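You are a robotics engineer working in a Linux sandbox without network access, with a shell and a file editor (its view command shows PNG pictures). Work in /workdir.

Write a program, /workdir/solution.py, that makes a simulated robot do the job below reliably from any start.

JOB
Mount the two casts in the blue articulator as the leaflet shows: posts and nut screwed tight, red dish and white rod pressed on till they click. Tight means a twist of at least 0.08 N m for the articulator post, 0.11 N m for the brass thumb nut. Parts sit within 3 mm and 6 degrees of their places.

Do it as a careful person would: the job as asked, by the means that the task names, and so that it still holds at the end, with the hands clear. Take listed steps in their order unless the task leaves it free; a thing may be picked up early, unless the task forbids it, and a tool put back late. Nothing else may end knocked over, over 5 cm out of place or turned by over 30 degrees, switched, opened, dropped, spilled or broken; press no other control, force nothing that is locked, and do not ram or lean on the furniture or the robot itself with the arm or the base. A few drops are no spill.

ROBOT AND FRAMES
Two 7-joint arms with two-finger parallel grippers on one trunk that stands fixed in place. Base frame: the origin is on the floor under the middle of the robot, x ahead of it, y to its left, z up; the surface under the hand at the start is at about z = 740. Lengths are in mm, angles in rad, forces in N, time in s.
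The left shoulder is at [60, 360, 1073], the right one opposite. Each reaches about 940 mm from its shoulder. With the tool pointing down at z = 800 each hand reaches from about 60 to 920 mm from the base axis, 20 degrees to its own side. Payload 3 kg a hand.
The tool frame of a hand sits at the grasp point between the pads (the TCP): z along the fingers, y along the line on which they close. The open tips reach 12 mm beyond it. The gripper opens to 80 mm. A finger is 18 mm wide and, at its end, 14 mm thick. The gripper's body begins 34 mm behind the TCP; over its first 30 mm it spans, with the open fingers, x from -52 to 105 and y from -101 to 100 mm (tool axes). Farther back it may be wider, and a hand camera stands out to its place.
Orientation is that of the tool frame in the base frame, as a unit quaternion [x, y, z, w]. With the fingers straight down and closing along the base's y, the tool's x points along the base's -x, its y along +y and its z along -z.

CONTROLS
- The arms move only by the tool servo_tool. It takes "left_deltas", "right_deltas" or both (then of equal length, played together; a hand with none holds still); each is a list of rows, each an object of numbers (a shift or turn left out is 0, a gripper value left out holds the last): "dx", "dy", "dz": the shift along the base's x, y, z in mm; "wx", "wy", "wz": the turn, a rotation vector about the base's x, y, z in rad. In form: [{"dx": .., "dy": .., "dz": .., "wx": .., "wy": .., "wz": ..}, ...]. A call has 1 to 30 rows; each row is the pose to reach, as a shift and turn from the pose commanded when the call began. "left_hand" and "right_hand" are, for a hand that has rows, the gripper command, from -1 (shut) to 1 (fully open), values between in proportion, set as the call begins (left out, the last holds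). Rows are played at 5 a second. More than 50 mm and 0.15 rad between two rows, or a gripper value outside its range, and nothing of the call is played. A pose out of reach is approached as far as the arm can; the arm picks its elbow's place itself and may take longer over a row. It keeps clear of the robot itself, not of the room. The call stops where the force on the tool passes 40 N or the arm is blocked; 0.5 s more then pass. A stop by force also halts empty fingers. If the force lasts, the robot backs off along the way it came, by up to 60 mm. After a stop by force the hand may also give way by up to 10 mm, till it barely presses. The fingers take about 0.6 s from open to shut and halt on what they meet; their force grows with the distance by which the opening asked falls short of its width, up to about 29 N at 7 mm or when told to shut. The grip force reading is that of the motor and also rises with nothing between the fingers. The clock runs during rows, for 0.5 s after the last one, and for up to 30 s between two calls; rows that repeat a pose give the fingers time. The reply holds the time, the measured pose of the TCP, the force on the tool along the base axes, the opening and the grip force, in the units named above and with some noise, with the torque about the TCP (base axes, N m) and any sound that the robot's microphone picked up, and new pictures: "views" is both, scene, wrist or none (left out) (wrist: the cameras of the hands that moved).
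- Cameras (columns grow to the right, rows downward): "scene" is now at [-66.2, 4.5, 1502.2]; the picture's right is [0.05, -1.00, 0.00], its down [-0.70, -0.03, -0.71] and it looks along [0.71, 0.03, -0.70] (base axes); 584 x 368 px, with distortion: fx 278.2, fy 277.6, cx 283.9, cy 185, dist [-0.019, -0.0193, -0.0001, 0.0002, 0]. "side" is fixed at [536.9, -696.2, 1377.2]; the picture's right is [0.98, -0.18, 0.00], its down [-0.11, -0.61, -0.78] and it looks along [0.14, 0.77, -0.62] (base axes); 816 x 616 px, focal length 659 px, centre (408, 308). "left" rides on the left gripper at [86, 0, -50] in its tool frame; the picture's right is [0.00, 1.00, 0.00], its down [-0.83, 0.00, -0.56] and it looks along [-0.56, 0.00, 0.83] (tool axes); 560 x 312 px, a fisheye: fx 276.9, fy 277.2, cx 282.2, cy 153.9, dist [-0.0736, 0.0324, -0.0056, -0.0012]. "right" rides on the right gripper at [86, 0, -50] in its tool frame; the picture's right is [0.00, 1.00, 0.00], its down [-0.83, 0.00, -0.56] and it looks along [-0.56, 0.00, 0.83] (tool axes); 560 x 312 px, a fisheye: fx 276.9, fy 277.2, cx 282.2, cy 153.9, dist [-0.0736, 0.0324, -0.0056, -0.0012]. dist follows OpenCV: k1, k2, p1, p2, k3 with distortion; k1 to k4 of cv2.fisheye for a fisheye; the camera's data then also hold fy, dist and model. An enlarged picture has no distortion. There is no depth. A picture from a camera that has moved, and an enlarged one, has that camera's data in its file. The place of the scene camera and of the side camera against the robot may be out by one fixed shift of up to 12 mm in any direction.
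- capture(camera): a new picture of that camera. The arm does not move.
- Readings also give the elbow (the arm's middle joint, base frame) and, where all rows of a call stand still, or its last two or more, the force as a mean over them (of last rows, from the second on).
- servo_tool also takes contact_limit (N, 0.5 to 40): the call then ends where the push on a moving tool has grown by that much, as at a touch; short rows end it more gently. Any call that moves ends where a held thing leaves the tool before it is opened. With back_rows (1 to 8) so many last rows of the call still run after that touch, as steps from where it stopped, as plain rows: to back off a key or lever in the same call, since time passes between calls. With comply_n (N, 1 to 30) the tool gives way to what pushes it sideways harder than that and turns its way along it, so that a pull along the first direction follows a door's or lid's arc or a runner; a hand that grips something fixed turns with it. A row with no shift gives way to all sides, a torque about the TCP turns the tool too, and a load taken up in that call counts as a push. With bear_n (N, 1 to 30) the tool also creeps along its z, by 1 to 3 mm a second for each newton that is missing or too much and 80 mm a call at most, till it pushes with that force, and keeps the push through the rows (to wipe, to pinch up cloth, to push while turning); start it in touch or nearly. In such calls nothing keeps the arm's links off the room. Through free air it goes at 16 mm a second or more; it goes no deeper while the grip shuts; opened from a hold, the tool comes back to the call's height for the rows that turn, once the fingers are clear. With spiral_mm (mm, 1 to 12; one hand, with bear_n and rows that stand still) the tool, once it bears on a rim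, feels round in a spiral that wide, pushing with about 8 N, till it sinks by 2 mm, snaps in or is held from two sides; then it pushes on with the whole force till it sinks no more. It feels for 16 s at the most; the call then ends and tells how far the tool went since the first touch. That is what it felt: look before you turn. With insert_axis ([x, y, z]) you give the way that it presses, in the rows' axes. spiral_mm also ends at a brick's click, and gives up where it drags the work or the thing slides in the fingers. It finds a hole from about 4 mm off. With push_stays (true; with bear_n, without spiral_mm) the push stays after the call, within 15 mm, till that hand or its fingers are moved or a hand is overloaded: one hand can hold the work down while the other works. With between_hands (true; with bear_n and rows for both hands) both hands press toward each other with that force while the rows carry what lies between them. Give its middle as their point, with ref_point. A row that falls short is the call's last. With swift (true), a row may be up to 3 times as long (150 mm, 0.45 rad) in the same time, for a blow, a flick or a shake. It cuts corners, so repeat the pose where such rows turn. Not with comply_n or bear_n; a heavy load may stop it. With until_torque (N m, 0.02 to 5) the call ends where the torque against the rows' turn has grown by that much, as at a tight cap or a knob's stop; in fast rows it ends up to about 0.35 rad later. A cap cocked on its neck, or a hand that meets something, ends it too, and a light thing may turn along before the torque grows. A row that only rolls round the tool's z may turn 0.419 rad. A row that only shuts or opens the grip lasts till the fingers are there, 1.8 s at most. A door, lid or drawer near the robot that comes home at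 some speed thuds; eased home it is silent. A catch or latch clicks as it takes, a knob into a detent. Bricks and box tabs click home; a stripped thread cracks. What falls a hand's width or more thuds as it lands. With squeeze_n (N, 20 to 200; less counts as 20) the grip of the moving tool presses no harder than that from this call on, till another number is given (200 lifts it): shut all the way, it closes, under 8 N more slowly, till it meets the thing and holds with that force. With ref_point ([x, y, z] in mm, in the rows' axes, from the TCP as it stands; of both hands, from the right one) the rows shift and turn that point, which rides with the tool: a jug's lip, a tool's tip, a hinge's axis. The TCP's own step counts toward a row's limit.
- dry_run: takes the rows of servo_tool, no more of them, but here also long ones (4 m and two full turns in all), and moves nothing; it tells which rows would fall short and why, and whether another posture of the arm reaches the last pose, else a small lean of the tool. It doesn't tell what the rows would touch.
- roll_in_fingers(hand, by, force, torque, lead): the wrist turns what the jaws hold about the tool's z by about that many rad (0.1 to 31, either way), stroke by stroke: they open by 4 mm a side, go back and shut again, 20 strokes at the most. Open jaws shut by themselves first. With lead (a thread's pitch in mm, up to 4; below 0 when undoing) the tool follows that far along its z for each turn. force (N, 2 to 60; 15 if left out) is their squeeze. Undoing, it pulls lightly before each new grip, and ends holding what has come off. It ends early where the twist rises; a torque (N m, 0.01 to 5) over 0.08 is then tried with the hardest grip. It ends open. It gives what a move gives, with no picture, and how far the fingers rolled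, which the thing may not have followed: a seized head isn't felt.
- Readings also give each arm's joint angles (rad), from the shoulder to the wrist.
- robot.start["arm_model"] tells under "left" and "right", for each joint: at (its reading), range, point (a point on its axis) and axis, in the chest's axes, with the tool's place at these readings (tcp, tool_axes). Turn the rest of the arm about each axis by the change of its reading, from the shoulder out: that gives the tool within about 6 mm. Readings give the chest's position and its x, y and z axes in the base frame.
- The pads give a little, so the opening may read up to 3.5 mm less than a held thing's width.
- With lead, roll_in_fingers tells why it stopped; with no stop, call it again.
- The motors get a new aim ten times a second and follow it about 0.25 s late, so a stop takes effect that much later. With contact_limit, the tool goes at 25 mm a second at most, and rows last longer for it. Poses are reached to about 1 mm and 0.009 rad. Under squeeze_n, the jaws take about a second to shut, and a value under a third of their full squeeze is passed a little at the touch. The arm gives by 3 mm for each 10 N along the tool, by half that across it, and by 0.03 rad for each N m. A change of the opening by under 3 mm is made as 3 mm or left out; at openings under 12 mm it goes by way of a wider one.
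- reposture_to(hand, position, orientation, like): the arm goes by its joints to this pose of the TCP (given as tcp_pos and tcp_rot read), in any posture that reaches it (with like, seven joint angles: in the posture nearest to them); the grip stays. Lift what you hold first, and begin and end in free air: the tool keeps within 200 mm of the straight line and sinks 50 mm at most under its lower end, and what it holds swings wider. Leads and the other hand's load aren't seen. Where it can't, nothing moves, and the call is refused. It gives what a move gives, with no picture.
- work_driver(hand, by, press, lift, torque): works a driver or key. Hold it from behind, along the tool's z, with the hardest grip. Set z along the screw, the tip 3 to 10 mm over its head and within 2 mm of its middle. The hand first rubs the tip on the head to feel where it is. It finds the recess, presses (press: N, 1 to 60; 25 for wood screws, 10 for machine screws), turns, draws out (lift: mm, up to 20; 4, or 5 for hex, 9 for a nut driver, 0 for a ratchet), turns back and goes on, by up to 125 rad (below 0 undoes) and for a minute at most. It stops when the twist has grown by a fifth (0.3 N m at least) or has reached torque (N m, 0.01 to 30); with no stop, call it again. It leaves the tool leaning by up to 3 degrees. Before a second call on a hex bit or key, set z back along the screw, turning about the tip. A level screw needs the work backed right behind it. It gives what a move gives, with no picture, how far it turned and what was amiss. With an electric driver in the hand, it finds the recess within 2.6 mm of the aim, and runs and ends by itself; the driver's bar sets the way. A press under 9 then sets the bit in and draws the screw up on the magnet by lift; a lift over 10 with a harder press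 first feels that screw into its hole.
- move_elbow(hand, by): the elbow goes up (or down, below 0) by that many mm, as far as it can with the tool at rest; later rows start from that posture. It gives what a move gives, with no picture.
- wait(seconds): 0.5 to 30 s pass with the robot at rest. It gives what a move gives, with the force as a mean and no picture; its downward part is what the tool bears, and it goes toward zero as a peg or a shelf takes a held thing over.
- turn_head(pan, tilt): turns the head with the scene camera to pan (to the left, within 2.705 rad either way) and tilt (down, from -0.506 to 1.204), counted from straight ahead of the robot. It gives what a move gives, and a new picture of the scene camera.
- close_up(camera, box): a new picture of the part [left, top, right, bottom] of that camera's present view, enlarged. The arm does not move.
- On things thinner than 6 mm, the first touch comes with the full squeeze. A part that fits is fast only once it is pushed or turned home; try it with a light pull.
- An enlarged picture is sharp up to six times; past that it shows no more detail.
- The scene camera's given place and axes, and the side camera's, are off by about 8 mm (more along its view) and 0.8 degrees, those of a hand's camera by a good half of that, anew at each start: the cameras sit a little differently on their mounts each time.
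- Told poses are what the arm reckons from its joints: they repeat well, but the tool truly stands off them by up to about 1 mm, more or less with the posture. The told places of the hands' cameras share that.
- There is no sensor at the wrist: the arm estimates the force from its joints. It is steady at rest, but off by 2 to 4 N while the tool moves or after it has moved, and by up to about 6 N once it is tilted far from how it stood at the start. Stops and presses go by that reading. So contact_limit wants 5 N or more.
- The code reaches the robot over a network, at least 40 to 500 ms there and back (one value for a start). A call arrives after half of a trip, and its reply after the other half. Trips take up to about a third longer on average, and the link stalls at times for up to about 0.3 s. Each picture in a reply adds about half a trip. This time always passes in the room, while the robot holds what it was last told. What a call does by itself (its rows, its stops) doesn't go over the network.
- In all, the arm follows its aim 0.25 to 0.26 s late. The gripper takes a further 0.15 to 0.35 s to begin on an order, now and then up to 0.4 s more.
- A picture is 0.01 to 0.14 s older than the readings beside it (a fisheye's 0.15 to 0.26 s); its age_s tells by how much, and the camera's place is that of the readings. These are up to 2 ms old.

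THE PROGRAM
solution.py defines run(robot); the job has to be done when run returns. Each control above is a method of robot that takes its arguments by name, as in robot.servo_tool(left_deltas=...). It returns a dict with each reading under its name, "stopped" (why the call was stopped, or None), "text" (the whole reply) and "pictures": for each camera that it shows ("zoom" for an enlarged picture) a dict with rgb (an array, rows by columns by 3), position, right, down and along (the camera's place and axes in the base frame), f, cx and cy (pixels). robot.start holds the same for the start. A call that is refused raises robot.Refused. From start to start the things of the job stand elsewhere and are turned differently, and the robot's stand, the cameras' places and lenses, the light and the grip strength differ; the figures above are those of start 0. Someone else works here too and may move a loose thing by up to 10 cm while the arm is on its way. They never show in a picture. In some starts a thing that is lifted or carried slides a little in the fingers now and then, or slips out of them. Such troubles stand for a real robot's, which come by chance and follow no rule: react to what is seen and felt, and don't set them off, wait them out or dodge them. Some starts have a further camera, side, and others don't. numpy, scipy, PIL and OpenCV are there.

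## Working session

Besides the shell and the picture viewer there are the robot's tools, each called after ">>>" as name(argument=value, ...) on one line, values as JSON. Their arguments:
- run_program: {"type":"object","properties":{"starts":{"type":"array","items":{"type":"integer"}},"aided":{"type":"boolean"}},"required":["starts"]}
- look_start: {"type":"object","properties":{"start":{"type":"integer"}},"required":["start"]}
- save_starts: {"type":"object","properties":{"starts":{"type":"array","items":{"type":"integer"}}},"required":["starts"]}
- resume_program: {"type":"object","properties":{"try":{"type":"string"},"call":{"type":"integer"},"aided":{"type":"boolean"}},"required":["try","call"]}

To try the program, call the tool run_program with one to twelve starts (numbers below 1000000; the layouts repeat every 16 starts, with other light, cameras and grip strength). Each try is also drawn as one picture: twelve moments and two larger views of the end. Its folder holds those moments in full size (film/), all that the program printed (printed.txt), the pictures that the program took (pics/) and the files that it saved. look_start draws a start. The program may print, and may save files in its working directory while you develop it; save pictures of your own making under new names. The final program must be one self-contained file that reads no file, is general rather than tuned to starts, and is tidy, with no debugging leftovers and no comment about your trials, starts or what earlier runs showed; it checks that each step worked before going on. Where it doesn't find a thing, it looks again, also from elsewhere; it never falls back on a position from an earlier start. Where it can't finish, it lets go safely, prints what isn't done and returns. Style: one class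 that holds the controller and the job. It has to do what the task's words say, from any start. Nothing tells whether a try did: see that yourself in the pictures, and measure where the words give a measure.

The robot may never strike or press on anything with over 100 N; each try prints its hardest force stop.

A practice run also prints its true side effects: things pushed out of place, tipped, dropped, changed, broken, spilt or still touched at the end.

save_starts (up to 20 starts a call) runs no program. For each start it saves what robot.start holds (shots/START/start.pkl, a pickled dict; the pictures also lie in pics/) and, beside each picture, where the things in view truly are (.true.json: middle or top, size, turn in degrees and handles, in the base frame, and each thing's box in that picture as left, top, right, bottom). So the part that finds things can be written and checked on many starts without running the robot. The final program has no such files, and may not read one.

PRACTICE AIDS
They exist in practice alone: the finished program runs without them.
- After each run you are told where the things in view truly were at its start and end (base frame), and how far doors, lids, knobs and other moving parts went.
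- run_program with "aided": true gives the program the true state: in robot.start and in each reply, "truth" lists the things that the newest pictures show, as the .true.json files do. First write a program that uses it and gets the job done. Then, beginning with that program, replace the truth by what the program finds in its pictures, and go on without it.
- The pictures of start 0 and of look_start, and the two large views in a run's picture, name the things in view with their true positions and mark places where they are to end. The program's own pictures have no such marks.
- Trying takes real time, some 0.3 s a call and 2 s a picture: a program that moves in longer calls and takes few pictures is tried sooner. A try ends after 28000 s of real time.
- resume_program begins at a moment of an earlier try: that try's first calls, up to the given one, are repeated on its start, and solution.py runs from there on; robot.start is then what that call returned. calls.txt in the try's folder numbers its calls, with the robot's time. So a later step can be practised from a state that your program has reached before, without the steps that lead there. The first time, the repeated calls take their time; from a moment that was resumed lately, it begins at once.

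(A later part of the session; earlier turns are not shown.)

```bash
cd /workdir && sed -n 300,332p src/job.py; cat src/plan.py
```

```text
    def reach_for(self, planner):
        """Plans a carry, looks at the part from close by, and plans again. Ends over the part."""
        plan = planner()
        if not plan:
            raise Setback("found no way to take it")
        part, hand, model = plan.part, plan.hand, MODELS[plan.part.kind]
        views = []
        for _ in range(3):
            over = part.pose @ plan.grasp @ pose((0, plan.aside, -STAND_OFF))
            if not views:
                views.append(self.look(hand, part, model.radius + 35, [Record(eye=(over @ CAMERA)[:3, 3])], over))
            self.travel(hand, over, plan.opening)
            views.append(self.shoot(hand, carry(part.pose, model.middle), model.radius + 20))
            if not self.measure(part, views):
                part.lost = True
                raise Setback(f"the {part.kind} isn't where it was")
            plan = planner(part, hand, self.tool(hand))
            if not plan:
                raise Setback("found no way to take it")
            if self.miss(hand, part.pose @ plan.grasp @ pose((0, plan.aside, -STAND_OFF))) < 9:
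                return plan
        raise Setback(f"couldn't make out how the {part.kind} lies")

    def take(self, plan):
        """From over a part: goes down, pinches it and checks the grip."""
        hand, part = plan.hand, plan.part
        tool = part.pose @ plan.grasp @ pose((0, plan.aside, 0))
        self.glide(hand, tool @ pose((0, 0, -STAND_OFF)), **{hand + "_hand": float(plan.opening / 40 - 1)})
        short = self.creep(hand, tool)
        if short < 3.5:
            if short > 0.8:
                self.glide(hand, self.tool(hand) @ pose((0, 0, -1)))
# ---------------------------------------------------------------- planning

STAND_OFF, HOVER = 45.0, 10.0
CORNERS = np.array([(i, j, k) for i in (0, 1) for j in (0, 1) for k in (0, 1)])
SLOPES = [pitch(half + slope) @ DOWN for half in (0, 180) for slope in (0, 10, -10, 22, -22, 35, -35, 46, -46, 57, -57, 68, -68, 80, -80, 90)]


def surroundings(things, clutter):
    """What a hand has to keep clear of: points on the things, and the boards that raise the ground."""
    clouds, boards = [clutter], []
    for thing in things:
        model = MODELS[thing.kind]
        points = model.coarse
        if thing.kind in BOARDS:
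            boards.append((inv(thing.pose), model.high[:2]))
            points = points[(points[:, 2] > 9) | (np.abs(points[:, :2]) > model.high[:2] - 2).any(1)]
        clouds.append(carry(thing.pose, points))
    return Record(points=np.concatenate(clouds), boards=boards, hazards={})


def ground(world, points):
    height = np.full(np.shape(points)[:-1], TABLE)
    for into, half in world.boards:
        height = np.where((np.abs(carry(into, points)[..., :2]) < half).all(-1), TABLE + 8, height)
    return height


def nearby(world, point, radius):
    near = np.linalg.norm((world.points - point)[:, :2], axis=1) < radius
    return Record(points=world.points[near], boards=world.boards, hazards=world.hazards)


def box_gaps(world, where, boxes, most=25.0):
    """How far each box at a pose is from the things, and how far from the ground."""
    corners = carry(where, boxes[:, CORNERS, np.arange(3)])
    over = (corners[..., 2] - ground(world, corners)).min(1)
    points = carry(inv(where), world.points[world.points[:, 2] > corners[..., 2].min() - most])
    points = points[((points > boxes.min((0, 1)) - most) & (points < boxes.max((0, 1)) + most)).all(1)]
    outside = np.maximum(np.maximum(boxes[:, :1] - points, points - boxes[:, 1:]), 0)
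    return np.sqrt(np.einsum("bpi,bpi->bp", outside, outside).min(1, initial=most ** 2)), over


def wrist_gap(world, hand, tool):
    wrist = shoulder(hand) + posture(hand, tool)[0]
    if wrist[2] > TABLE + 260:
        return 100.0
    return np.linalg.norm(world.points - wrist, axis=1).min(initial=wrist[2] - TABLE) - 75


def clearance(world, hand, tool, opening, load=None):
    """The smallest gap round a hand and the part that it holds."""
    gaps = [*box_gaps(world, tool, hand_boxes(opening)), [wrist_gap(world, hand, tool)]]
    if load:
        model = MODELS[load.kind]
        gaps += box_gaps(world, tool @ load.held, np.array([(model.low, model.high)]))
    return np.concatenate(gaps).min()


def hazard(world, hand, tool, opening):
    """The cost of how near a hand comes to things; infinite where it would touch."""
    case = (opening, *tool[:3].round(2).flat)
    if case not in world.hazards:
        gaps, over = box_gaps(world, tool, hand_boxes(opening), 12.0)
        touching = gaps.min() < 0.9 or over.min() < 1.2
        world.hazards[case] = np.inf if touching else (3 / gaps - 3 / 12).sum() + 8 / gaps[6:].min() - 8 / 12 + 1 / over.min()
    if np.isfinite(world.hazards[case]) and tilts(tool) > 20 and wrist_gap(world, hand, tool) < 5:
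        return np.inf
    return world.hazards[case]


def grounded(world, tools):
    """Which tool poses have the hand in the ground."""
    corners = hand_boxes(12)[:, CORNERS[1::2], np.arange(3)].reshape(-1, 3)
    return (tools[..., 2, :3] @ corners.T).min(-1) + tools[..., 2, 3] < ground(world, tools[..., :3, 3]) - 8


def settled(kind, where, world):
    """A measured pose, set level on the ground where it nearly is; a round part is turned to have its y level."""
    floor = float(ground(world, where[:3, 3]))
    if lean(where) < 4 and abs(where[2, 3] - floor) < 3 and kind != "guide pin":
        return pose((*where[:2, 3], floor)) @ spin(heading(where) if PERIOD[kind] else 0)
    if PERIOD[kind] == 0 and lean(where) > 4:
        return where @ spin(np.arctan2(where[2, 1], where[2, 0]) / DEG)
    return where


def tilts(tools):
    return np.arccos(np.clip(-tools[..., 2, 2], -1, 1)) / DEG


def grasps(kind, where):
    """The ways to pinch a part that lies at a pose: the tool in the part's axes, the width and a cost."""
    found = []
    for one in GRIPS[kind]:
        for slope in SLOPES:
            tool = one.at @ slope
            up = where[2, :3] @ tool[:3, :3]
            if up[2] < -0.3 and abs(up[1]) < 0.75:
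                for lift in (0, 4, 7, 9):
                    raised = tool.copy()
                    raised[:3, 3] += tool[:3, :3] @ (up * (lift, 0, lift))
                    if abs(up[0]) * lift < 6.6:
                        found.append(Record(tool=raised, width=one.width, cost=one.cost + 0.15 * lift + 4 * abs(up[1])))
    return found


def approaches(part, width):
    """Openings with which to go over a part, how far off its middle (the fingers then slide it over), and a cost."""
    ways = [(min(width + 16, 80), 0, 0), (width + 9, 0, 1)]
    if part.kind in ("bow", "dish", "nut", "black plate") and lean(part.pose) < 8:
        ways += [(width + 2 * abs(aside) + 11, aside, 2 + abs(aside) / 6) for aside in (-7, 7, -14, 14)]
    return [way for way in ways if way[0] <= 80]


def plan_carry(part, goals, before, after, hands=tuple(SIDES), limit=40.0, near=None):
    """The best hand, grasp and goal by which to carry a part from one world into another, or None."""
    options = grasps(part.kind, part.pose)
    if not options:
        return None
    tools = np.array([option.tool for option in options])
    picks, puts = part.pose @ tools, np.array(goals)[:, None] @ tools
    cost = np.array([option.cost for option in options]) + (tilts(picks) / 30) ** 2 + tilts(puts) / 10
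    cost += (3 - np.einsum("gnij,nij->gn", puts[..., :3, :3], picks[:, :3, :3])) / 8
    cost[(tilts(puts) > 75) | grounded(before, picks) | grounded(after, puts)] = np.inf
    if near is not None:
        cost += 3 * (np.einsum("nij,ij->n", picks[:, :3, :3], near[:3, :3]) < 2.985)
    for tool in part.failed:
        cost += 6 * (np.einsum("nij,ij->n", picks[:, :3, :3], tool[:3, :3]) > 2.8)
    cost = np.array([cost + strain(hand, picks) + strain(hand, puts) for hand in hands])
    before, after = nearby(before, part.pose[:3, 3], 300), nearby(after, goals[0][:3, 3], 300)
    best, at_pick = None, {}
    for h, g, n in zip(*np.unravel_index(np.argsort(cost, axis=None)[:20000], cost.shape)):
        if cost[h, g, n] > limit:
            break
        hand, width = hands[h], options[n].width
        if (h, n) not in at_pick:
            at_pick[h, n] = min((hazard(before, hand, picks[n] @ pose((0, aside, 0)), opening) + extra, opening, aside)
                                for opening, aside, extra in approaches(part, width))
        risk, opening, aside = at_pick[h, n]
        if cost[h, g, n] + 0.6 * risk > limit:
            continue
        risk += hazard(after, hand, puts[g, n], width + 9)
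        if cost[h, g, n] + risk < (best.cost if best else limit):
            best = Record(part=part, hand=hand, grasp=options[n].tool, width=width, opening=opening, aside=aside,
                          goal=goals[g], cost=cost[h, g, n] + risk)
            limit = cost[h, g, n] + 0.6 * risk
    return best


def alike(kind, goal):
    """The poses in which a part is in a goal just as well."""
    return [goal @ spin(turn) for turn in range(0, 360, PERIOD[kind] or 30)]


def free_spots(room, area, world, radius):
    """Some places, the roomiest and handiest first, where a part of this radius can be set down."""
    space = cv2.distanceTransform(np.pad(room, 1).astype(np.uint8), cv2.DIST_L2, 3)[1:-1:8, 1:-1:8] * GRID
    places = level(np.argwhere(space > radius + 12)[:, ::-1] * 8 * GRID + area[0], TABLE)
    places[:, 2] = ground(world, places)
    tall = thinned(world.points[world.points[:, 2] > TABLE + 45], 15)
    elbow_room = np.linalg.norm(places[:, None, :2] - tall[:, :2], axis=2).min(1, initial=130)
    reach = np.array([np.linalg.norm((places - shoulder(hand))[:, :2], axis=1) for hand in SIDES])
    merit = elbow_room + np.minimum(space[space > radius + 12], 70) - 0.4 * np.abs(reach.min(0) - 650)
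    merit -= 0.15 * np.maximum(reach.max(0) - 760, 0)
    spots = []
    for place in places[np.argsort(-merit)]:
        if len(spots) < 6 and all(norm(place - other) > 90 for other in spots):
            spots.append(place)
    return spots


def plan_relay(part, seat, before, after, later, spots):
    """The best carry to a free spot from which the part can later be brought to its seat, or None."""
    model, best = MODELS[part.kind], None
    ways = [0] if part.kind != "guide pin" else []
    if part.kind in ("rod", "post", "guide pin") and lean(part.pose) > 45:
        ways.append(90)
    for spot in spots:
        for tilt in ways:
            for yaw in range(0, 360 if tilt else PERIOD[part.kind] or 1, 45):
                turned = spin(yaw) @ pitch(tilt)
                rest = pose(spot - (*carry(turned, model.middle)[:2], carry(turned, model.coarse)[:, 2].min())) @ turned
                there = Record(kind=part.kind, pose=rest, failed=[])
                limit = best.total if best else 50.0
                first = plan_carry(part, alike(part.kind, rest), before, after, limit=limit - 2)
                second = first and plan_carry(there, alike(part.kind, seat), later, later, limit=limit - first.cost)
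                if second:
                    best, first.total = first, first.cost + second.cost
        if best and best.total < 20:
            break
    return best


def seats(frame):
    """Where every part belongs on a frame at this pose."""
    places = {"frame": frame}
    for one in STEPS:
        places[one.name] = places[one.base] @ one.place
    return places


def upright_tool(hand, point, roll=0.0):
    """The tool straight down at a point, rolled so far from the middle of its range."""
    tool = pose(point) @ DOWN
    return pose(point) @ spin(roll - posture(hand, tool)[2]) @ DOWN


SCREW_GRIP = {"post": (75.0, 21.0), "nut": (15.0, 27.2)}


def plan_screwing(kind, seat, world):
    """The cost of turning a part full circle on its seat from straight above, and the better hand for it."""
    height, width = SCREW_GRIP[kind]
    point = seat[:3, 3] + height * UP
    world = nearby(world, point, 160)
    gap = min(box_gaps(world, pose(point) @ spin(turn) @ DOWN, hand_boxes(width + 10)[6:])[0].min() for turn in range(0, 360, 10))
    return min((float(strain(hand, upright_tool(hand, point))) + 12 / (gap + 0.5), hand) for hand in SIDES)


def plan_pull(frame, world, free):
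    """How far to draw the frame toward its front so that the hands can screw the parts on."""
    costs = {}
    for distance in range(0, 140, 10):
        moved = frame @ pose((-distance, 0, 0))
        outline = carry(moved, MODELS["frame"].coarse)
        if distance and not free(outline[outline[:, 2] < TABLE + 8]).all():
            break
        places = seats(moved)
        turning = [plan_screwing(one.kind, places[one.name], world)[0] for one in STEPS if one.twist]
        costs[distance] = np.minimum(turning, 1000).sum() + distance / 40 + 2 * (distance > 0)
    return min(costs, key=costs.get)


def parking(hand):
    return pose((620, 520 * SIDES[hand], TABLE + 270)) @ DOWN


def vantage(point, distance, azimuth, slope):
    """A tool pose whose camera looks at a point, heading by azimuth and so many degrees off the vertical."""
    turn = spin(azimuth) @ pitch(15 - 0.9 * slope) @ DOWN
    eye = point + distance * (spin(azimuth) @ pitch(-slope))[:3, 2]
    return pose(eye - carry(turn, CAMERA[:3, 3])) @ turn


def plan_look(hand, part, radius, earlier, neighbours, slope, world, scenery, load):
    """A free tool pose near its neighbours from which a part is seen well, and otherwise than in the earlier views."""
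    model = MODELS[part.kind]
    point = carry(part.pose, model.middle)
    cases = [(max(1.5 * radius, 180) + farther, azimuth, off) for farther in (0, 50, 110, 180)
             for azimuth in range(0, 360, 20) for off in (8, 22, 36, 50)]
    tools = np.array([vantage(point, *case) for case in cases])
    eyes = (tools @ CAMERA)[:, :3, 3]
    cost = strain(hand, tools) + np.array([distance / 60 + abs(off - slope) / 20 for distance, _, off in cases])
    for tool in neighbours:
        cost += np.linalg.norm(tools[:, :3, 3] - tool[:3, 3], axis=1) / 500
        cost += np.sqrt(np.maximum(3 - np.einsum("nij,ij->n", tools[:, :3, :3], tool[:3, :3]), 0)) / 2
    for view in earlier:
        apart = np.arccos(np.clip(unit(eyes - point) @ unit(view.eye - point), -1, 1)) / DEG
        cost += np.maximum(50 - apart, 0) / 5
    samples = carry(part.pose, model.coarse[::len(model.coarse) // 60 + 1])
    scenery = [(m, inv(p)) for m, p in scenery if norm(carry(p, m.middle) - point) < m.radius + 150 and p[2, 3] + m.high[2] > point[2]]
    world, best = nearby(world, point, 520), (np.inf, None)
    for n in np.argsort(cost):
        if cost[n] >= best[0]:
            break
        hidden = np.zeros(len(samples), bool)
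        for other, into in scenery + ([(MODELS[load.kind], inv(tools[n] @ load.held))] if load else []):
            hidden |= shadowed(other, carry(into, samples), carry(into, eyes[n]))
        if cost[n] + 8 * hidden.mean() < best[0] and clearance(world, hand, tools[n], 80, load) > 22:
            best = (cost[n] + 8 * hidden.mean(), tools[n])
    return best[1]


def route(world, hand, start, goal, opening, load=None):
    """Waypoints from start to goal that keep a hand and its load clear: straight, or up and over."""
    def gap(a, b):
        local = nearby(world, (a[:3, 3] + b[:3, 3]) / 2, norm(a[:3, 3] - b[:3, 3]) / 2 + 300)
        return min(clearance(local, hand, tool, opening, load) for tool in stations(hand, a, b, 20))

    if gap(start, goal) > 18:
        return [goal]
    for height in np.arange(max(start[2, 3], goal[2, 3]), TABLE + 400, 20):
        high = [pose((0, 0, height - tool[2, 3])) @ tool for tool in (start, goal)]
        high = [tool if np.isfinite(strain(hand, tool)) else within_reach(hand, tool) for tool in high]
        if gap(*high) > 18:
            break
    return high + [goal]
```

```bash
cd /workdir && cat src/head.py src/parts.py src/arm.py
```

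```text
"""Mounts two dental casts in the blue articulator, in the order of its leaflet.

The parts are found by their colours and measured by fitting their shapes to the edges in the hand
cameras' pictures. Each is looked at again before it is taken, before it is set down and afterwards.
Lengths are in mm and angles in degrees, unless they go to the robot.
"""

from types import SimpleNamespace as Record

import cv2
import numpy as np
from scipy import ndimage
from scipy.spatial.transform import Rotation

DEG = np.pi / 180
UP = np.array([0.0, 0.0, 1.0])
TABLE = 740.0
# ---------------------------------------------------------------- the parts
# Each has its origin in the middle of its underside, z up and x toward the articulator's back.

def peg(x, y, radius, low, high):
    return lathe([(radius, low), (radius, high - 1), (radius - 0.8, high)], x, y, 24)


def bore(x, radius, low, high):
    return lathe([(radius, low), (radius, high)], x, 0, 24)


def key(low, high, wide=(18, 30), narrow=(15, 27)):
    """The tapered block by which a plate and a cast meet; wide at the height `low`."""
    rings = np.array([level(oblong(*wide), low), level(oblong(*narrow), high)])
    return rings if low < high else rings[::-1]


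def arch(angles, offset):
    normal = unit(np.c_[-np.cos(angles) / 53, np.sin(angles) / 29.2])
    return np.c_[27.9 - 53 * np.cos(angles), 29.2 * np.sin(angles)] + normal * offset


def band(sweep, *sections):
    """A solid along the dental arch from (outer offset, inner offset, height) sections."""
    angles = np.linspace(sweep, -sweep, 14)
    return np.array([level(np.r_[arch(angles, a), arch(angles[::-1], b)], z) for a, b, z in sections])


def cast_solids(colour, teeth_up):
    angles = np.arange(32) * np.pi / 16
    circle = np.c_[np.cos(angles), np.sin(angles)].round(9)
    plaster = np.sign(circle) * np.abs(circle) ** (2 / 3) * (24.2, 26.2)
    base = mirrored([(-31, 0), (-20.2, -23.5), (6.7, -33.6), (20.2, -30.3), (26.1, -21.7)])
    solids = [(prism(plaster, 0, 15), "white"), (prism(base, 15, 27.4), colour),
              (band(1.17, (5.9, -5.9, 27.4), (3.8, -3.8, 36.2)), colour)]
    for place in np.arange(14) - 6.5:
        r = 2.65 + 2.15 * (abs(place) - 0.5) / 6
        tooth = lathe([(0.85 * r, 36.2), (r, 38), (r, 40.1), (0.64 * r, 42.7)], *arch(np.array([0.18 * place]), 0)[0], 12)
        solids.append((tooth, colour))
    if teeth_up:
        return solids
    turned = [((rings * (1, 1, -1) + (0, 0, 43))[::-1], role) for rings, role in solids]
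    return turned + [(key(43, 37.5, (18.8, 30.8), (16, 28)), "pit")]


def frame_solids():
    outline = rounded(mirrored([(-89.6, -24), (28.6, -72), (89.6, -72)]), [10, 0, 10, 10, 0, 10])
    pegs = [(-68, 0, 3, 18, 26), (-12, 0, 2.7, 18, 25.5), (24, 0, 2.7, 18, 25.5)]
    pegs += [(70, y, 4, 18, 30.5) for y in (-55, 55)]
    return [(prism(outline, 4.5, 17.6), "blue")] + [(peg(*p), "steel") for p in pegs]


def bow_solids():
    outline = rounded(mirrored([(-90, -14), (49, -20), (49, -70), (79, -70)]), [4, 0, 4, 4, 4, 4, 0, 4])
    return ([(prism(outline, 12, 22), "blue"), (lathe([(9.6, 22), (9.6, 34)], -74), "steel"),
             (peg(48, 0, 2.6, 22, 32), "steel"), (bore(-74, 4.4, 12, 34), "hole")]
            + [(prism(oblong(27.5, 28, 0, 64.2, y), 0, 12), "black") for y in (-55, 55)]
            + [(bore(x, 3.3, 12, 22), "hole") for x in (-18, 0, 18)])


def post_solids():
    ball = [(7.6 * np.cos(a), 97.3 + 7.6 * np.sin(a)) for a in np.linspace(-55, 88, 12) * DEG]
    return [(lathe([(10, 0), (10, 40)]), "steel"), (lathe([(10.8, 40), (10.8, 70)]), "black"),
            (lathe([(10, 70), (10, 74), (4.8, 85)] + ball), "steel")]


SOLIDS = {
    "frame": frame_solids(),
    "post": post_solids(),
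    "black plate": [(prism(oblong(52, 52, 10), 0, 8), "black"), (key(8, 13), "black"),
                    (bore(-18, 3.5, 0, 8), "hole"), (bore(18, 3.5, 0, 8), "hole")],
    "dish": [(lathe([(16, 0), (16, 13)]), "red"), (lathe([(13, 10), (13, 13)]), "pit")],
    "lower cast": cast_solids("yellow", True),
    "bite record": [(band(1.22, (8.35, 5.8, 0), (8.35, 4, 3.5), (8.35, 4, 6.5), (8.35, 5.8, 10)), "purple"),
                    (band(1.22, (-5.8, -8.35, 0), (-4, -8.35, 3.5), (-4, -8.35, 6.5), (-5.8, -8.35, 10)), "purple"),
                    (band(1.22, (4, -4, 3.5), (4, -4, 6.5)), "purple")],
    "upper cast": cast_solids("green", False),
    "orange plate": [(key(5, 0), "orange"), (prism(oblong(52, 52, 10), 5, 13), "orange"), (peg(0, 0, 3, 13, 34), "steel"),
                     (peg(-18, 0, 2.8, 13, 20.5), "steel"), (peg(18, 0, 2.8, 13, 20.5), "steel")],
    "bow": bow_solids(),
    "nut": [(lathe([(7, 0), (7, 3.5)]), "brass"), (lathe([(13.6, 3.5), (13.6, 13.7)]), "brass"), (bore(0, 3.3, 0, 13.7), "hole")],
    "rod": [(lathe([(7, 0), (7, 40), (4, 44)]), "white")],
    "guide pin": [(lathe([(4, 0), (4, 123)]), "steel"), (lathe([(8, 123), (8, 140.5)]), "black")],
}
BOARDS = {
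    "cast board": [(prism(oblong(190, 270), 0, 8), "grey")],
    "parts board": [(prism(oblong(190, 260), 0, 8), "wood"), (prism(oblong(10, 60, 0, -40, -55), 8, 20), "wood"),
                    (peg(-55, 35, 2.6, 8, 16), "wood"), (lathe([(11, 8), (11, 50)], 28, 52), "wood")],
}
PIN_HOLDER = (28, 52, 8)
MODELS = {kind: build(solids) for kind, solids in SOLIDS.items()}
MODELS.update({kind: build(solids, spacing=4, cell=1.0) for kind, solids in BOARDS.items()})

# After how many degrees about its z a part looks the same; 0 for a round one.
PERIOD = {**dict.fromkeys(MODELS, 360), "black plate": 180, "orange plate": 180, "cast board": 180,
          **dict.fromkeys(("post", "dish", "nut", "rod", "guide pin"), 0)}


def grip(point, bearings, width, cost=0.0):
    """Pinches at a point of a part; each bearing turns the line of closing away from the part's y."""
    return [Record(at=pose(point) @ spin(bearing + half), width=width, cost=cost) for bearing in bearings for half in (0, 180)]


def arch_grip(angle):
    """Pinches across the bite record; the inner pad bridges the hollow of the arch."""
    radius = np.hypot(53 * np.sin(angle), 29.2 * np.cos(angle)) ** 3 / (53 * 29.2) - 8.35
    bridge = min(40 / radius, 4.8)
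    middle, outer = arch(np.array([angle, angle]), np.array([[-bridge / 2], [1.0]]))
    return grip((*middle, 5.5), [np.arctan2(*(outer - middle)[::-1]) / DEG + 90], 16.7 + bridge, 2 * abs(angle))


AROUND = range(0, 180, 15)
GRIPS = {
    "frame": grip((-68, 0, 23.3), [90], 6),
    "post": grip((0, 0, 74), AROUND, 21) + grip((0, 0, 56), AROUND, 21.6, 1),
    "black plate": grip((0, 0, 5), [0, 90], 52),
    "dish": grip((0, 0, 7), AROUND, 32),
    "lower cast": grip((-2.5, 0, 22), [90], 57) + grip((6.7, 0, 22), [0], 67, 4),
    "bite record": [one for angle in (0, 0.45, -0.45, 0.72, -0.72, 1.0, -1.0) for one in arch_grip(angle)],
    "upper cast": grip((0, 0, 35), [0], 52.4) + grip((0, 0, 35), [90], 48.4, 0.3),
    "orange plate": grip((0, 0, 10.3), [0, 90], 52),
    "bow": [one for x in (26, 36, 14, 2, -10) for one in grip((x, 0, 18), [0], 36.3 + x / 11.6, abs(x - 26) / 4)]
           + grip((64, 32, 18), [90], 30, 10) + grip((64, -32, 18), [90], 30, 10),
    "nut": grip((0, 0, 8.6), AROUND, 27.2),
    "rod": [one for z in (29, 35, 22, 9) for one in grip((0, 0, z), AROUND, 14, abs(z - 29) / 15)]
           + [Record(at=pose((0, 0, 22), (way * 90 * DEG, 0, 0)), width=44, cost=2) for way in (-1, 1)],
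    "guide pin": grip((0, 0, 131), AROUND, 16) + grip((0, 0, 100), AROUND, 8, 4),
}


def step(name, kind, base, place, depth, twist=0.0, click=False):
    """A part's place in the axes of its base, how deep it engages there, and how it is made fast."""
    return Record(name=name, kind=kind, base=base, place=pose(place), depth=depth, twist=twist, click=click)


STEPS = [
    step("left post", "post", "frame", (70, 55, 18), 12.5, twist=0.13),
    step("right post", "post", "frame", (70, -55, 18), 12.5, twist=0.13),
    step("black plate", "black plate", "frame", (6, 0, 18), 7.5),
    step("red dish", "dish", "frame", (-68, 0, 18), 8, click=True),
    step("lower cast", "lower cast", "black plate", (0, 0, 8), 5),
    step("bite record", "bite record", "lower cast", (0, 0, 39), 4),
    step("upper cast", "upper cast", "bite record", (0, 0, 6.5), 4),
    step("orange plate", "orange plate", "upper cast", (0, 0, 38), 5.5),
    step("bow", "bow", "orange plate", (0, 0, 1), 22),
    step("nut", "nut", "bow", (0, 0, 22), 11, twist=0.17),
    step("white rod", "rod", "bow", (48, 0, 22), 10, click=True),
    step("guide pin", "guide pin", "bow", (-74, 0, -82.5), 116.5),
]
# ---------------------------------------------------------------- the robot's build

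SIDES = {"left": 1, "right": -1}
SHOULDER = np.array([60.0, 360.0, 1073.0])
UPPER_ARM, FOREARM, WRIST_OFFSET, WRIST_TO_TCP, FOREARM_DIP = 326.6, 392.8, 88.0, 207.0, 12.1 * DEG
STRETCH = 700.0
EASY_JOINTS = [0.0, 0.3, 0.0, 1.9, 0.0, 0.9, 0.0]
DOWN = pose(turn=np.diag([-1.0, 1.0, -1.0]))
CAMERA = pose((86.2, 0, -50.4)) @ pitch(-34.2) @ spin(90)


def shoulder(hand):
    return SHOULDER * (1, SIDES[hand], 1)


def posture(hand, tools):
    """For tool poses: the wrist's place from the shoulder, its bend, and the hand's roll from mid-range."""
    axis = tools[..., :3, 2]
    flange = tools[..., :3, 3] - WRIST_TO_TCP * axis - shoulder(hand)
    level_out = np.cross(axis, unit(np.cross(UP, flange)))
    out = unit(level_out)
    for _ in range(3):
        wrist = flange - WRIST_OFFSET * out
        span = np.linalg.norm(wrist, axis=-1, keepdims=True)
        dip = np.arccos(np.clip((span ** 2 + FOREARM ** 2 - UPPER_ARM ** 2) / (2 * span * FOREARM), -1, 1)) + FOREARM_DIP
        line = wrist / span
        forearm = line * np.cos(dip) - unit(UP - line * line[..., 2:]) * np.sin(dip)
        across = forearm - axis * dot(forearm, axis)[..., None]
        out = unit(across + level_out * np.maximum(0.35 - dot(across, level_out), 0)[..., None])
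    bend = np.arctan2(dot(across, unit(level_out)), dot(forearm, axis)) / DEG
    ahead = -tools[..., :3, 0]
    roll = np.arctan2(dot(np.cross(ahead, out), axis), dot(ahead, out)) / DEG
    return wrist, bend, wrap(roll + 45 * SIDES[hand])


def strain(hand, tools):
    """The cost of the arm's posture at tool poses; infinite where it has none."""
    wrist, bend, roll = posture(hand, tools)
    span = np.linalg.norm(wrist, axis=-1)
    cost = (np.maximum(span - 650, 0) / 25) ** 2 + (np.maximum(480 - span, 0) / 40) ** 2
    cost = cost + (np.maximum(np.abs(roll) - 100, 0) / 40) ** 2 + (np.maximum(np.abs(bend - 65) - 60, 0) / 15) ** 2
    return np.where((span < STRETCH + 5) & (span > 380) & (np.abs(roll) < 152) & (np.abs(bend - 65) < 85), cost, np.inf)


def within_reach(hand, tool):
    """The tool pose, drawn toward the shoulder as far as it is out of easy reach."""
    for _ in range(3):
        excess = max(norm(posture(hand, tool)[0]) - STRETCH + 15, 0)
        tool = pose(unit((shoulder(hand) - tool[:3, 3]) * (1, 1, 0)) * excess) @ tool
    return tool


def stations(hand, start, goal, pace):
    """Tool poses from start to goal, turning the way round that the hand's roll allows."""
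    ends = []
    for tool in (start, goal):
        tilt = swing(-UP, tool[:3, 2])
        arm = tool[:3, 3] - shoulder(hand)
        rough = np.arctan2(arm[1], arm[0]) / DEG + posture(hand, tool)[2] - 45 * SIDES[hand]
        yaw = rough + wrap(heading(pose(turn=-tilt) @ tool @ DOWN) - rough)
        ends.append(np.r_[tool[:3, 3], tilt[:2], yaw * DEG])
    way = ends[1] - ends[0]
    count = int(max(norm(way[:3]) / pace, norm(way[3:]) / 0.09)) + 1
    mixed = ends[0] + way * np.arange(1, count + 1)[:, None] / count
    return [pose(m[:3], (m[3], m[4], 0)) @ spin(m[5] / DEG) @ DOWN for m in mixed]


def hand_boxes(opening):
    """Boxes (low corner, high corner) that hold the hand and all it passes through as it moves along its z."""
    half = opening / 2
    finger = np.array([[(-9, half, -34), (9, half + wide, tip)] for wide, tip in ((15, 12), (21, -8), (26, -21))])
    body = [[(back, -wide, -250), (front, wide, end)] for back, front, wide, end in (
        (-22, 22, 102.5, -32.5), (-26, 26, 102.5, -68), (-32, 32, 55, -58), (-54, 0, 19, -45),
        (75, 111, 16, -47), (0, 80, 12, -65), (-36, 36, 89, -102), (-47, 47, 40, -100))]
    return np.r_[finger, np.sort(finger * (1, -1, 1), axis=1), body]


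def finger_solids():
    """The finger on the tool's +y side, with its pad at y = 0."""
    sections = ((-34, 11, 26), (-10, 5, 17), (-7, 0, 15), (10, 0, 14.5))
    return [(np.array([level(oblong(18, far - near, 0, 0, (near + far) / 2), z) for z, near, far in sections]), "black")]


def finger_lines(opening):
    """Samples (place, direction) of the crisp edges of both fingers, in the tool's axes."""
    ends = np.array([[(8.3, 9.49, -5), (8.3, 9.49, 6)], [(8.3, 14.43, -5), (8.3, 14.43, 6)],
                     [(8.3, 2, 8.87), (8.3, 8.5, 8.87)], [(-8.3, 2, -6.78), (-8.3, 7, -6.78)],
                     [(-7, 8.06, -6.78), (7, 8.06, -6.78)]]) + (0, opening / 2, 0)
    ends = np.r_[ends, ends * (1, -1, 1)]
    way = ends[:, 1:] - ends[:, :1]
    places = ends[:, :1] + way * np.linspace(0, 1, 10)[:, None]
    return places.reshape(-1, 3), np.repeat(unit(way[:, 0]), 10, axis=0)


FINGER = build(finger_solids(), cell=1.0)
PALM = build([(prism(oblong(44, 202), -100, -34), "white")], spacing=6, cell=2.0)
```

```bash
cd /workdir && cat src/sight.py src/find.py
```

```text
# ---------------------------------------------------------------- pictures

def told_pose(picture):
    u, _, v = np.linalg.svd(np.c_[picture["right"], picture["down"], picture["along"]])
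    return pose(picture["position"], u @ v)


def make_view(picture, lens, opening=None):
    """An enlarged picture with its camera. The lens holds that camera's calibration."""
    return Record(rgb=picture["rgb"], f=picture["f"], centre=np.array([picture["cx"], picture["cy"]]) - 0.5,
                  told=told_pose(picture), eye=np.array(picture["position"]), lens=lens, opening=opening, carried=[], cache={})


def eye_pose(view):
    return view.told @ view.lens.mount


def project(view, points):
    local = carry(inv(eye_pose(view)), points)
    return local[..., :2] / np.maximum(local[..., 2:], 1.0) * view.f + view.centre, local


def cast_rays(view, pixels, height):
    """Where the rays through these pixels meet a level plane."""
    eye = eye_pose(view)
    rays = np.c_[(np.atleast_2d(pixels) - view.centre) / view.f, np.ones(len(np.atleast_2d(pixels)))] @ eye[:3, :3].T
    return eye[:3, 3] + rays * (height - eye[2, 3]) / np.minimum(rays[:, 2:], -1e-3)


def fisheye_box(picture, centre, half):
    """The box of a fisheye picture whose enlargement shows the square centre +- half of the unit image plane."""
    rays = np.array([[centre[0] - half, centre[1]], [centre[0] + half, centre[1]], centre], float)
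    matrix = np.array([[picture["f"], 0, picture["cx"]], [0, picture["fy"], picture["cy"]], [0, 0, 1]])
    left, right, middle = cv2.fisheye.distortPoints(rays[None], matrix, np.array(picture["dist"], float))[0]
    height, width = picture["rgb"].shape[:2]
    row = np.clip(middle[1], 4, height - 4)
    return [int(round(v)) for v in (np.clip(left[0], 0, width - 40), row - 4, np.clip(right[0], 40, width), row + 4)]


def own_hand(view):
    """The (model, pose) pairs of the hand that carries the camera, and of what it holds."""
    if view.opening is None:
        return []
    tool = view.told @ inv(CAMERA)
    return view.carried + [(PALM, tool)] + [(FINGER, tool @ spin(turn) @ pose((0, view.opening / 2, 0))) for turn in (0, 180)]


def smoothed(view, stride=1):
    """The picture, blurred to suit samples so many pixels apart."""
    if stride not in view.cache:
        view.cache[stride] = cv2.GaussianBlur(view.rgb, (0, 0), 0.8 * stride)
    return view.cache[stride]


def sample(view, pixels, stride=1):
    flat = pixels.reshape(len(pixels), -1, 2).astype(np.float32)
    rgb = cv2.remap(smoothed(view, stride), flat, None, cv2.INTER_LINEAR, borderMode=cv2.BORDER_REPLICATE)
    return rgb.reshape(pixels.shape[:-1] + (3,)) * view.lens.gain.astype(np.float32)


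def in_picture(view, pixels, margin=2):
    return ((pixels > margin) & (pixels < np.array(view.rgb.shape[1::-1]) - 1 - margin)).all(-1)


def likeness(rgb, colour):
    """From 0 to 1: how well pixels match a colour, given by its name or as indices into COLOURS."""
    row = np.array(COLOURS[colour] if isinstance(colour, str) else np.array(list(COLOURS.values()))[colour], np.float32)
    mean_a, mean_b, spread_a, spread_b, link, dark, bright = np.moveaxis(row, -1, 0)
    logs = np.log(rgb + 12)
    a, b = (logs[..., 0] - logs[..., 1] - mean_a) / spread_a, (logs[..., 2] - logs[..., 1] - mean_b) / spread_b
    value = rgb.max(-1)
    distance = (a * a + b * b - 2 * link * a * b) / (1 - link * link) + ((value - np.clip(value, dark, bright)) / 12) ** 2
    return 1 / (1 + (distance / 5) ** 3)


# ---------------------------------------------------------------- fitting shapes to edges

def edges_near(view, places, along, reach, outward=None, colour=None):
    """For points on edges: the picture's edges up to `reach` mm to either side, with their strengths."""
    pixels, local = project(view, places)
    keep = in_picture(view, pixels) & (local[:, 2] > 20)
    if keep.sum() < 4:
        return None
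    pixels, local, places = pixels[keep], local[keep], places[keep]
    size = local[:, 2] / view.f
    tangent = (project(view, places + 0.1 * along[keep])[0] - pixels) * 10
    normal = unit(tangent)[:, ::-1] * (1, -1)
    if outward is not None:
        normal *= np.where(dot(project(view, places + outward[keep])[0] - pixels, normal) < 0, -1, 1)[:, None]
    stride = int(min(np.ceil(reach / np.median(size) / 8), 8))
    count = int(np.clip(np.ceil(reach / np.median(size) / stride), 3, 12))
    steps = np.arange(-count - 2, count + 3) * stride
    line = pixels[:, None] + normal[:, None] * steps[:, None]
    strip = sample(view, line[:, None] + unit(tangent)[:, None, None] * stride * np.array([-1, 0, 1])[:, None, None], stride)
    profile = strip.mean(1)
    across = np.linalg.norm(profile[:, 2:] - profile[:, :-2], axis=2)
    askew = np.linalg.norm(strip[:, 2, 2:-2] - strip[:, 0, 2:-2], axis=2)
    before, peak, after = across[:, :-2], across[:, 1:-1], across[:, 2:]
    offset = steps[2:-2] + stride * np.clip(0.5 * (before - after) / np.minimum(before - 2 * peak + after, -1e-3), -0.5, 0.5)
    contrast = np.maximum(peak - askew - 2, 0) / (profile[:, 2:-2].max(2) + 30)
    strength = contrast / (contrast + 0.07) * (peak >= before) * (peak > after) * in_picture(view, line[:, 2:-2])
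    if colour is not None:
        match = likeness(profile, colour[keep, None])
        strength *= 0.1 + np.maximum(match[:, :-4], match[:, 1:-3]) * (0.9 - 0.3 * match[:, 4:] * (colour[keep, None] > STEEL))
    pull = np.c_[normal, -dot(normal, local[:, :2]) / local[:, 2]]
    return Record(keep=keep, offset=offset * size[:, None], strength=strength, size=size, places=places, local=local,
                  pull=pull, length=np.linalg.norm(tangent, axis=1) * size)


def blockers(view, scenery, placed, radius):
    """The (model, pose) pairs that may stand between a camera and a part: the hand itself and the scenery."""
    eye = eye_pose(view)[:3, 3]
    sight = placed - eye
    near = []
    for model, where in list(scenery) + own_hand(view):
        middle = carry(where, model.middle) - eye
        if norm(middle - sight * np.clip(middle @ sight / (sight @ sight), 0, 1)) < model.radius + radius:
            near.append((model, where))
    return near


def model_edges(view, model, where, scenery, reach, every=1):
    """The picture's edges near the visible edges of a model at a pose, or None."""
    others = [(m, inv(p) @ where) for m, p in blockers(view, scenery, carry(where, model.middle), model.radius)]
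    index, outline = visible_edges(model, carry(inv(where), eye_pose(view)[:3, 3]), others, every)
    turn = where[:3, :3].T
    found = edges_near(view, carry(where, model.place[index]), model.along[index] @ turn, reach,
                       model.outward[index] @ turn, np.where(outline, model.colour[index], 0))
    if found:
        found.length *= (model.length[index] * np.where(outline, 1, 0.5))[found.keep] * every
    return found


def body_rows(view, found, pivot):
    """How the edges move across themselves as a body shifts and turns in the axes of a pivot pose."""
    pull = found.pull @ eye_pose(view)[:3, :3].T
    return np.c_[pull @ pivot[:3, :3], np.cross(found.places - pivot[:3, 3], pull) @ pivot[:3, :3]]


def best_step(finds, rows, reach, state, leeway):
    """The step of the unknowns that lays the model's edges on those found, and the share of them that then fit."""
    width = max(f.offset.shape[1] for f in finds)
    offset, strength = (np.concatenate([np.pad(getattr(f, name), ((0, 0), (0, width - f.offset.shape[1]))) for f in finds])
                        for name in ("offset", "strength"))
    length, size = np.concatenate([f.length for f in finds]), np.concatenate([f.size for f in finds])
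    share = np.concatenate([f.length * 40 / (f.length.sum() + 80) for f in finds])
    rows = np.concatenate(rows)
    finest = np.hypot(0.7 * size, 0.25)[:, None]
    step = np.zeros(rows.shape[1])
    for part in np.geomspace(0.6, 0.2, 6):
        blur = np.maximum(part * reach, finest)
        vote = strength * np.exp(-0.5 * ((offset - (rows @ step)[:, None]) / blur) ** 2)
        total = vote.sum(1)
        weight = share * total / (total + 0.15) * np.minimum(total + 0.3, 1) / np.maximum(0.12 * reach, finest[:, 0]) ** 2
        aim = (vote * offset).sum(1) / (total + 1e-9)
        step = np.linalg.solve(rows.T @ (rows * weight[:, None]) + np.diag(leeway ** -2),
                               rows.T @ (weight * aim) - state / leeway ** 2)
    blur = np.maximum(0.2 * reach, 1.3 * finest)
    fitting = (strength * np.exp(-0.5 * ((offset - (rows @ step)[:, None]) / blur) ** 2)).max(1)
    return step, float(fitting @ length / (length.sum() + 10))


def leeway_of(sideways, upward, tilt, turn):
    return np.array([sideways, sideways, upward, tilt * DEG, tilt * DEG, turn * DEG], float)


def fit(model, start, views, scenery, reaches, leeway, pivot=None, every=1):
    """The pose near `start` at which a model fits the views best, and a score from 0 to 1."""
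    pivot = pose(carry(start, model.middle)) if pivot is None else pivot
    where, state, score = start, np.zeros(6), 0.0
    for reach in reaches:
        finds = [(view, model_edges(view, model, where, scenery, reach, every)) for view in views]
        finds = [(view, found) for view, found in finds if found]
        if not finds:
            return start, 0.0
        step, score = best_step([f for _, f in finds], [body_rows(v, f, pivot) for v, f in finds], reach, state, leeway)
        where = pivot @ pose(step[:3], step[3:]) @ inv(pivot) @ where
        pivot = pivot @ pose(step[:3])
        state = state + step
    return where, score


def calibrate(lens, frame, frame_views, finger_views):
    """Finds how a camera sits on its hand from pictures of the frame and of the fingers. Returns the frame and a score."""
    model, state, score = MODELS["frame"], np.zeros(12), 0.0
    leeway = np.r_[leeway_of(20, 5, 0.5, 10), leeway_of(6, 6, 1, 1)]
    for reach, finger_reach in ((24, 0), (16, 0), (8, 0), (4, 0), (2, 0), (2, 4), (2, 2), (1.5, 1), (1.5, 1)):
        finds, rows = [], []
        for view in frame_views + (finger_views if finger_reach else []):
            if any(view is other for other in finger_views):
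                places, along = finger_lines(view.opening)
                tool = view.told @ inv(CAMERA)
                found = edges_near(view, carry(tool, places), along @ tool[:3, :3].T, finger_reach)
                body = found and np.zeros((len(found.pull), 6))
            else:
                found = model_edges(view, model, frame, (), reach)
                body = found and body_rows(view, found, pose(frame[:3, 3]))
            if found:
                finds.append(found)
                rows.append(np.c_[body, -found.pull, -np.cross(found.local, found.pull)])
        if not finds:
            break
        step, score = best_step(finds, rows, max(reach, finger_reach), state, leeway)
        frame, lens.mount, state = nudge(frame, step[:6]), lens.mount @ pose(step[6:9], step[9:]), state + step
    return frame, score


def white_balance(view):
    """Gains that make the hand's own white shell grey."""
    shell = carry(view.told @ inv(CAMERA), [(22, y, z) for y in range(-40, 41, 5) for z in (-44, -47, -50)])
    pixels = project(view, shell)[0]
    white = np.median(sample(view, pixels[in_picture(view, pixels), None], 2).reshape(-1, 3) / view.lens.gain, axis=0)
    return white[1] / white
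# ---------------------------------------------------------------- finding things

GRID = 2.0


def tint_picture(view, colours):
    """Two channels: how well each pixel matches one of the colours, and whether it sees past the hand."""
    if colours not in view.cache:
        clear = np.ones(view.rgb.shape[:2], np.float32)
        for model, where in own_hand(view):
            pixels, local = project(view, carry(where, model.skin))
            cv2.fillConvexPoly(clear, cv2.convexHull(pixels[local[:, 2] > 10].astype(np.int32)), 0)
        rgb = smoothed(view) * view.lens.gain.astype(np.float32)
        view.cache[colours] = np.dstack([np.max([likeness(rgb, c) for c in colours], axis=0) * clear, clear])
    return view.cache[colours]


def plan_views(views, colours, height, area):
    """Each view's tint picture as it falls on a level plane; rows run along y and columns along x."""
    corner, size = area[0], np.ceil((area[1] - area[0]) / GRID).astype(int)
    plane = np.array([[GRID, 0, corner[0]], [0, GRID, corner[1]], [0, 0, height], [0, 0, 1]])
    maps = []
    for view in views:
        lens = np.array([[view.f, 0, view.centre[0]], [0, view.f, view.centre[1]], [0, 0, 1]])
        maps.append(cv2.warpPerspective(tint_picture(view, colours), lens @ inv(eye_pose(view))[:3] @ plane,
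                                        tuple(map(int, size)), flags=cv2.INTER_LINEAR | cv2.WARP_INVERSE_MAP))
    return np.array(maps)


def square(middle, half):
    return np.array([middle[:2] - half, middle[:2] + half])


def stencil(points):
    """A filter that rewards the outline of the points being filled, and its surroundings being empty."""
    half = int(np.linalg.norm(points, axis=1).max() / GRID) + 7
    inside = np.zeros((2 * half + 1,) * 2, np.uint8)
    cells = np.rint(points / GRID).astype(int) + half
    inside[cells[:, 1], cells[:, 0]] = 1
    inside = cv2.morphologyEx(inside, cv2.MORPH_CLOSE, np.ones((3, 3), np.uint8))
    distance = cv2.distanceTransform(1 - inside, cv2.DIST_L2, 3)
    around = (distance > 2) & (distance <= 6)
    return (inside / inside.sum() - 0.7 * around / around.sum()).astype(np.float32)


def rests(kind, unusual):
    """How a part may lie, as (turn, height of its lowest point over the table)."""
    if kind == "frame" or kind in BOARDS:
        return [] if unusual else [(np.eye(4), -0.0)]
    slender = kind in ("post", "rod", "guide pin")
    if not unusual:
        return [(pitch(tilt), 6.0) for tilt in ((0, 90) if slender else (0,))]
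    tilts = (20, 70, 110, 180) if slender else (8, 180) if kind == "bow" else (20, 42, 90, 145, 180)
    return [(pitch(tilt) @ spin(way), 2.0) for tilt in tilts
            for way in range(0, 1 if tilt == 180 else PERIOD[kind] or 1, 90 if tilt >= 90 else 45)]


def guesses(kind, views, area, unusual):
    """For each way in which a part may lie, its rough poses in an area, from its colours alone; the likeliest first."""
    model = MODELS[kind]
    colours = tuple(np.unique(paint_at(model, model.tinted)))
    maps = {}
    for rest, height in rests(kind, unusual):
        rest = pose((0, 0, TABLE + height - carry(rest, model.skin)[:, 2].min())) @ rest
        points = carry(rest, model.tinted)
        middle = points.mean(0)
        layer = 4 * round(middle[2] / 4)
        if layer not in maps:
            tint, cover = np.moveaxis(plan_views(views, colours, layer, area).sum(0), -1, 0)
            maps[layer] = tint / np.maximum(cover, 1.2)
        period = PERIOD[kind] if lean(rest) % 180 < 1 else 360
        turns = int(np.ceil(period * DEG * model.radius / (24 if unusual else 16))) if period else 1
        found = []
        for yaw in np.arange(turns) * period / turns:
            turned = spin(yaw) @ pose(-middle * (1, 1, 0))
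            match = cv2.filter2D(maps[layer], -1, stencil(carry(turned, points)[:, :2]), borderType=cv2.BORDER_CONSTANT)
            for _ in range(max(4, 20 // turns)):
                _, best, _, cell = cv2.minMaxLoc(match)
                if best > 0.12:
                    found.append((best, pose(np.r_[area[0] + np.array(cell) * GRID, 0]) @ turned @ rest))
                cv2.circle(match, cell, 12, 0, -1)
        yield [guess for _, guess in sorted(found, key=lambda one: -one[0])]


def views_of(views, point, most):
    """The views that show a point best."""
    def merit(view):
        pixel, local = project(view, point)
        return local[2] / view.f * (1 + (np.abs(pixel - view.centre).max() / view.centre[0]) ** 4)
    return sorted([view for view in views if in_picture(view, project(view, point)[0], 5)], key=merit)[:most]


def agreement(model, where, views, scenery):
    """From 0 to 1: how much of a model's visible skin has its colour, and how little of its surroundings have."""
    inside, outside = [np.zeros(5)], [np.zeros(5)]
    for view in views:
        eye = carry(inv(where), eye_pose(view)[:3, 3])
        others = [(m, inv(p) @ where) for m, p in blockers(view, scenery, carry(where, model.middle), model.radius)]
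        skin = model.tinted[::len(model.tinted) // 400 + 1]
        skin = skin[~shadowed(model, skin + unit(eye - skin), eye)]
        for other, into in others:
            skin = skin[~shadowed(other, carry(into, skin), carry(into, eye))]
        index, outline = visible_edges(model, eye, others, 2)
        index = index[outline & (model.colour[index] > STEEL)]
        rim = model.place[index] + 4 * model.outward[index]
        free = ~shadowed(model, rim, eye) & ~shadowed(model, rim + 300 * unit(rim - eye), eye)
        for points, colour, into in ((skin, paint_at(model, skin), inside), (rim[free], model.colour[index[free]], outside)):
            pixels = project(view, carry(where, points))[0]
            shown = in_picture(view, pixels)
            if shown.any():
                into.append(likeness(sample(view, pixels[shown, None])[:, 0], colour[shown]))
    return np.sqrt(np.concatenate(inside).mean()) * (1 - 0.6 * np.concatenate(outside).mean())


def judged(kind, start, views, scenery, reaches, leeway, most=4, every=1):
    """A part fitted to the views, with its score by edges and colours together."""
    model = MODELS[kind]
    views = views_of(views, carry(start, model.middle), most)
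    where, edges = fit(model, start, views, scenery, reaches, leeway, every=every)
    odds = 0.8 if lean(where) > 120 else 1.0
    return Record(pose=where, edges=edges, score=odds * edges * agreement(model, where, views, scenery))


def best_fit(kind, starts, views, scenery):
    """Fits many rough poses coarsely and ever fewer of them finely. Returns the best, or None."""
    flat = kind == "frame" or kind in BOARDS
    stages = (((10, 6), 3, 3, 8), ((5, 3), 3, 2, 3), ((3, 2, 1.5), 4, 1, 1))
    fits = []
    for reaches, most, every, keep in stages:
        leeway = leeway_of(6, 1, 0.2, 10) if flat else leeway_of(6, 4, 6, 10)
        fits = sorted((judged(kind, start, views, scenery, reaches, leeway, most, every) for start in starts),
                      key=lambda one: -one.score)[:keep]
        starts = [one.pose for one in fits]
    return fits[0] if fits else None


def find(kind, views, area, scenery, unusual=False):
    """The best pose of a part in an area, away from the things already known there, or None."""
    middle = MODELS[kind].middle
    known = [(carry(where, model.middle), (model.high - model.low)[:2].min() / 2) for model, where in scenery]
    starts = []
    for group in guesses(kind, views, area, unusual):
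        places = []
        for guess in group:
            place = carry(guess, middle)
            taken = kind not in BOARDS and any(norm((place - other)[:2]) < size < 40 for other, size in known)
            if not taken and len(places) < (8 if unusual else 26) and sum(norm(place - p) < 30 for p in places) < 18:
                starts.append(guess)
                places.append(place)
    return best_fit(kind, starts, views, scenery)


def find_any_way(kind, views, area, scenery):
    """Like find, but where the usual ways of lying fit poorly it also tries the part tilted and toppled."""
    usual = find(kind, views, area, scenery)
    if usual and usual.score > 0.28 and abs(wrap(lean(usual.pose), 90)) < 4:
        return usual
    if usual and usual.score > 0.25:
        area = square(carry(usual.pose, MODELS[kind].middle), MODELS[kind].radius + 30)
    other = find(kind, views, area, scenery, unusual=True)
    return other if other and (not usual or other.score > 1.05 * usual.score) else usual


def bare_table(views, area):
    """Masks of an area: where some view shows bare wood, and where something else stands on the table."""
    tint, cover = np.moveaxis(plan_views(views, ("wood",), TABLE, area).max(0), -1, 0)
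    wood = cv2.medianBlur((tint > 0.4).astype(np.uint8), 5)
    table = np.zeros_like(wood)
    cv2.fillConvexPoly(table, cv2.convexHull(cv2.findNonZero(wood)), 1)
    return wood > 0, (table > wood) & (cover > 0.9)


def footprints(things, area, shape, margin):
    mask = np.zeros(shape, np.uint8)
    for thing in things:
        cells = (carry(thing.pose, MODELS[thing.kind].coarse)[:, :2] - area[0]) / GRID
        cv2.fillConvexPoly(mask, cv2.convexHull(np.rint(cells).astype(np.int32)), 1)
    return cv2.distanceTransform(1 - mask, cv2.DIST_L2, 3) * GRID <= margin


def flat_room(wood, area, things):
    """A mask of an area: the bare table and the boards' tops, less their edges and all that stands on them."""
    boards = [thing for thing in things if thing.kind in BOARDS]
    rims = footprints(boards, area, wood.shape, 6)
    room = wood & ~rims | ndimage.binary_erosion(rims, iterations=6)
    for board in boards:
        points = MODELS[board.kind].coarse
        cells = np.rint((carry(board.pose, points[points[:, 2] > 9])[:, :2] - area[0]) / GRID).astype(int)
        room[tuple(np.clip(cells[:, ::-1], 0, np.array(room.shape) - 1).T)] = False
    return room & ~footprints([thing for thing in things if thing.kind not in BOARDS], area, wood.shape, 4)


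def clutter_points(mask, area):
    """Points that stand for things of unknown shape, wherever a mask of an area shows any of some size."""
    mask = cv2.morphologyEx(mask.astype(np.uint8), cv2.MORPH_OPEN, np.ones((9, 9), np.uint8))
    places = np.argwhere(mask[::5, ::5])[:, ::-1] * 5 * GRID + area[0]
    return np.concatenate([level(places, TABLE + z) for z in (25, 75)])
```

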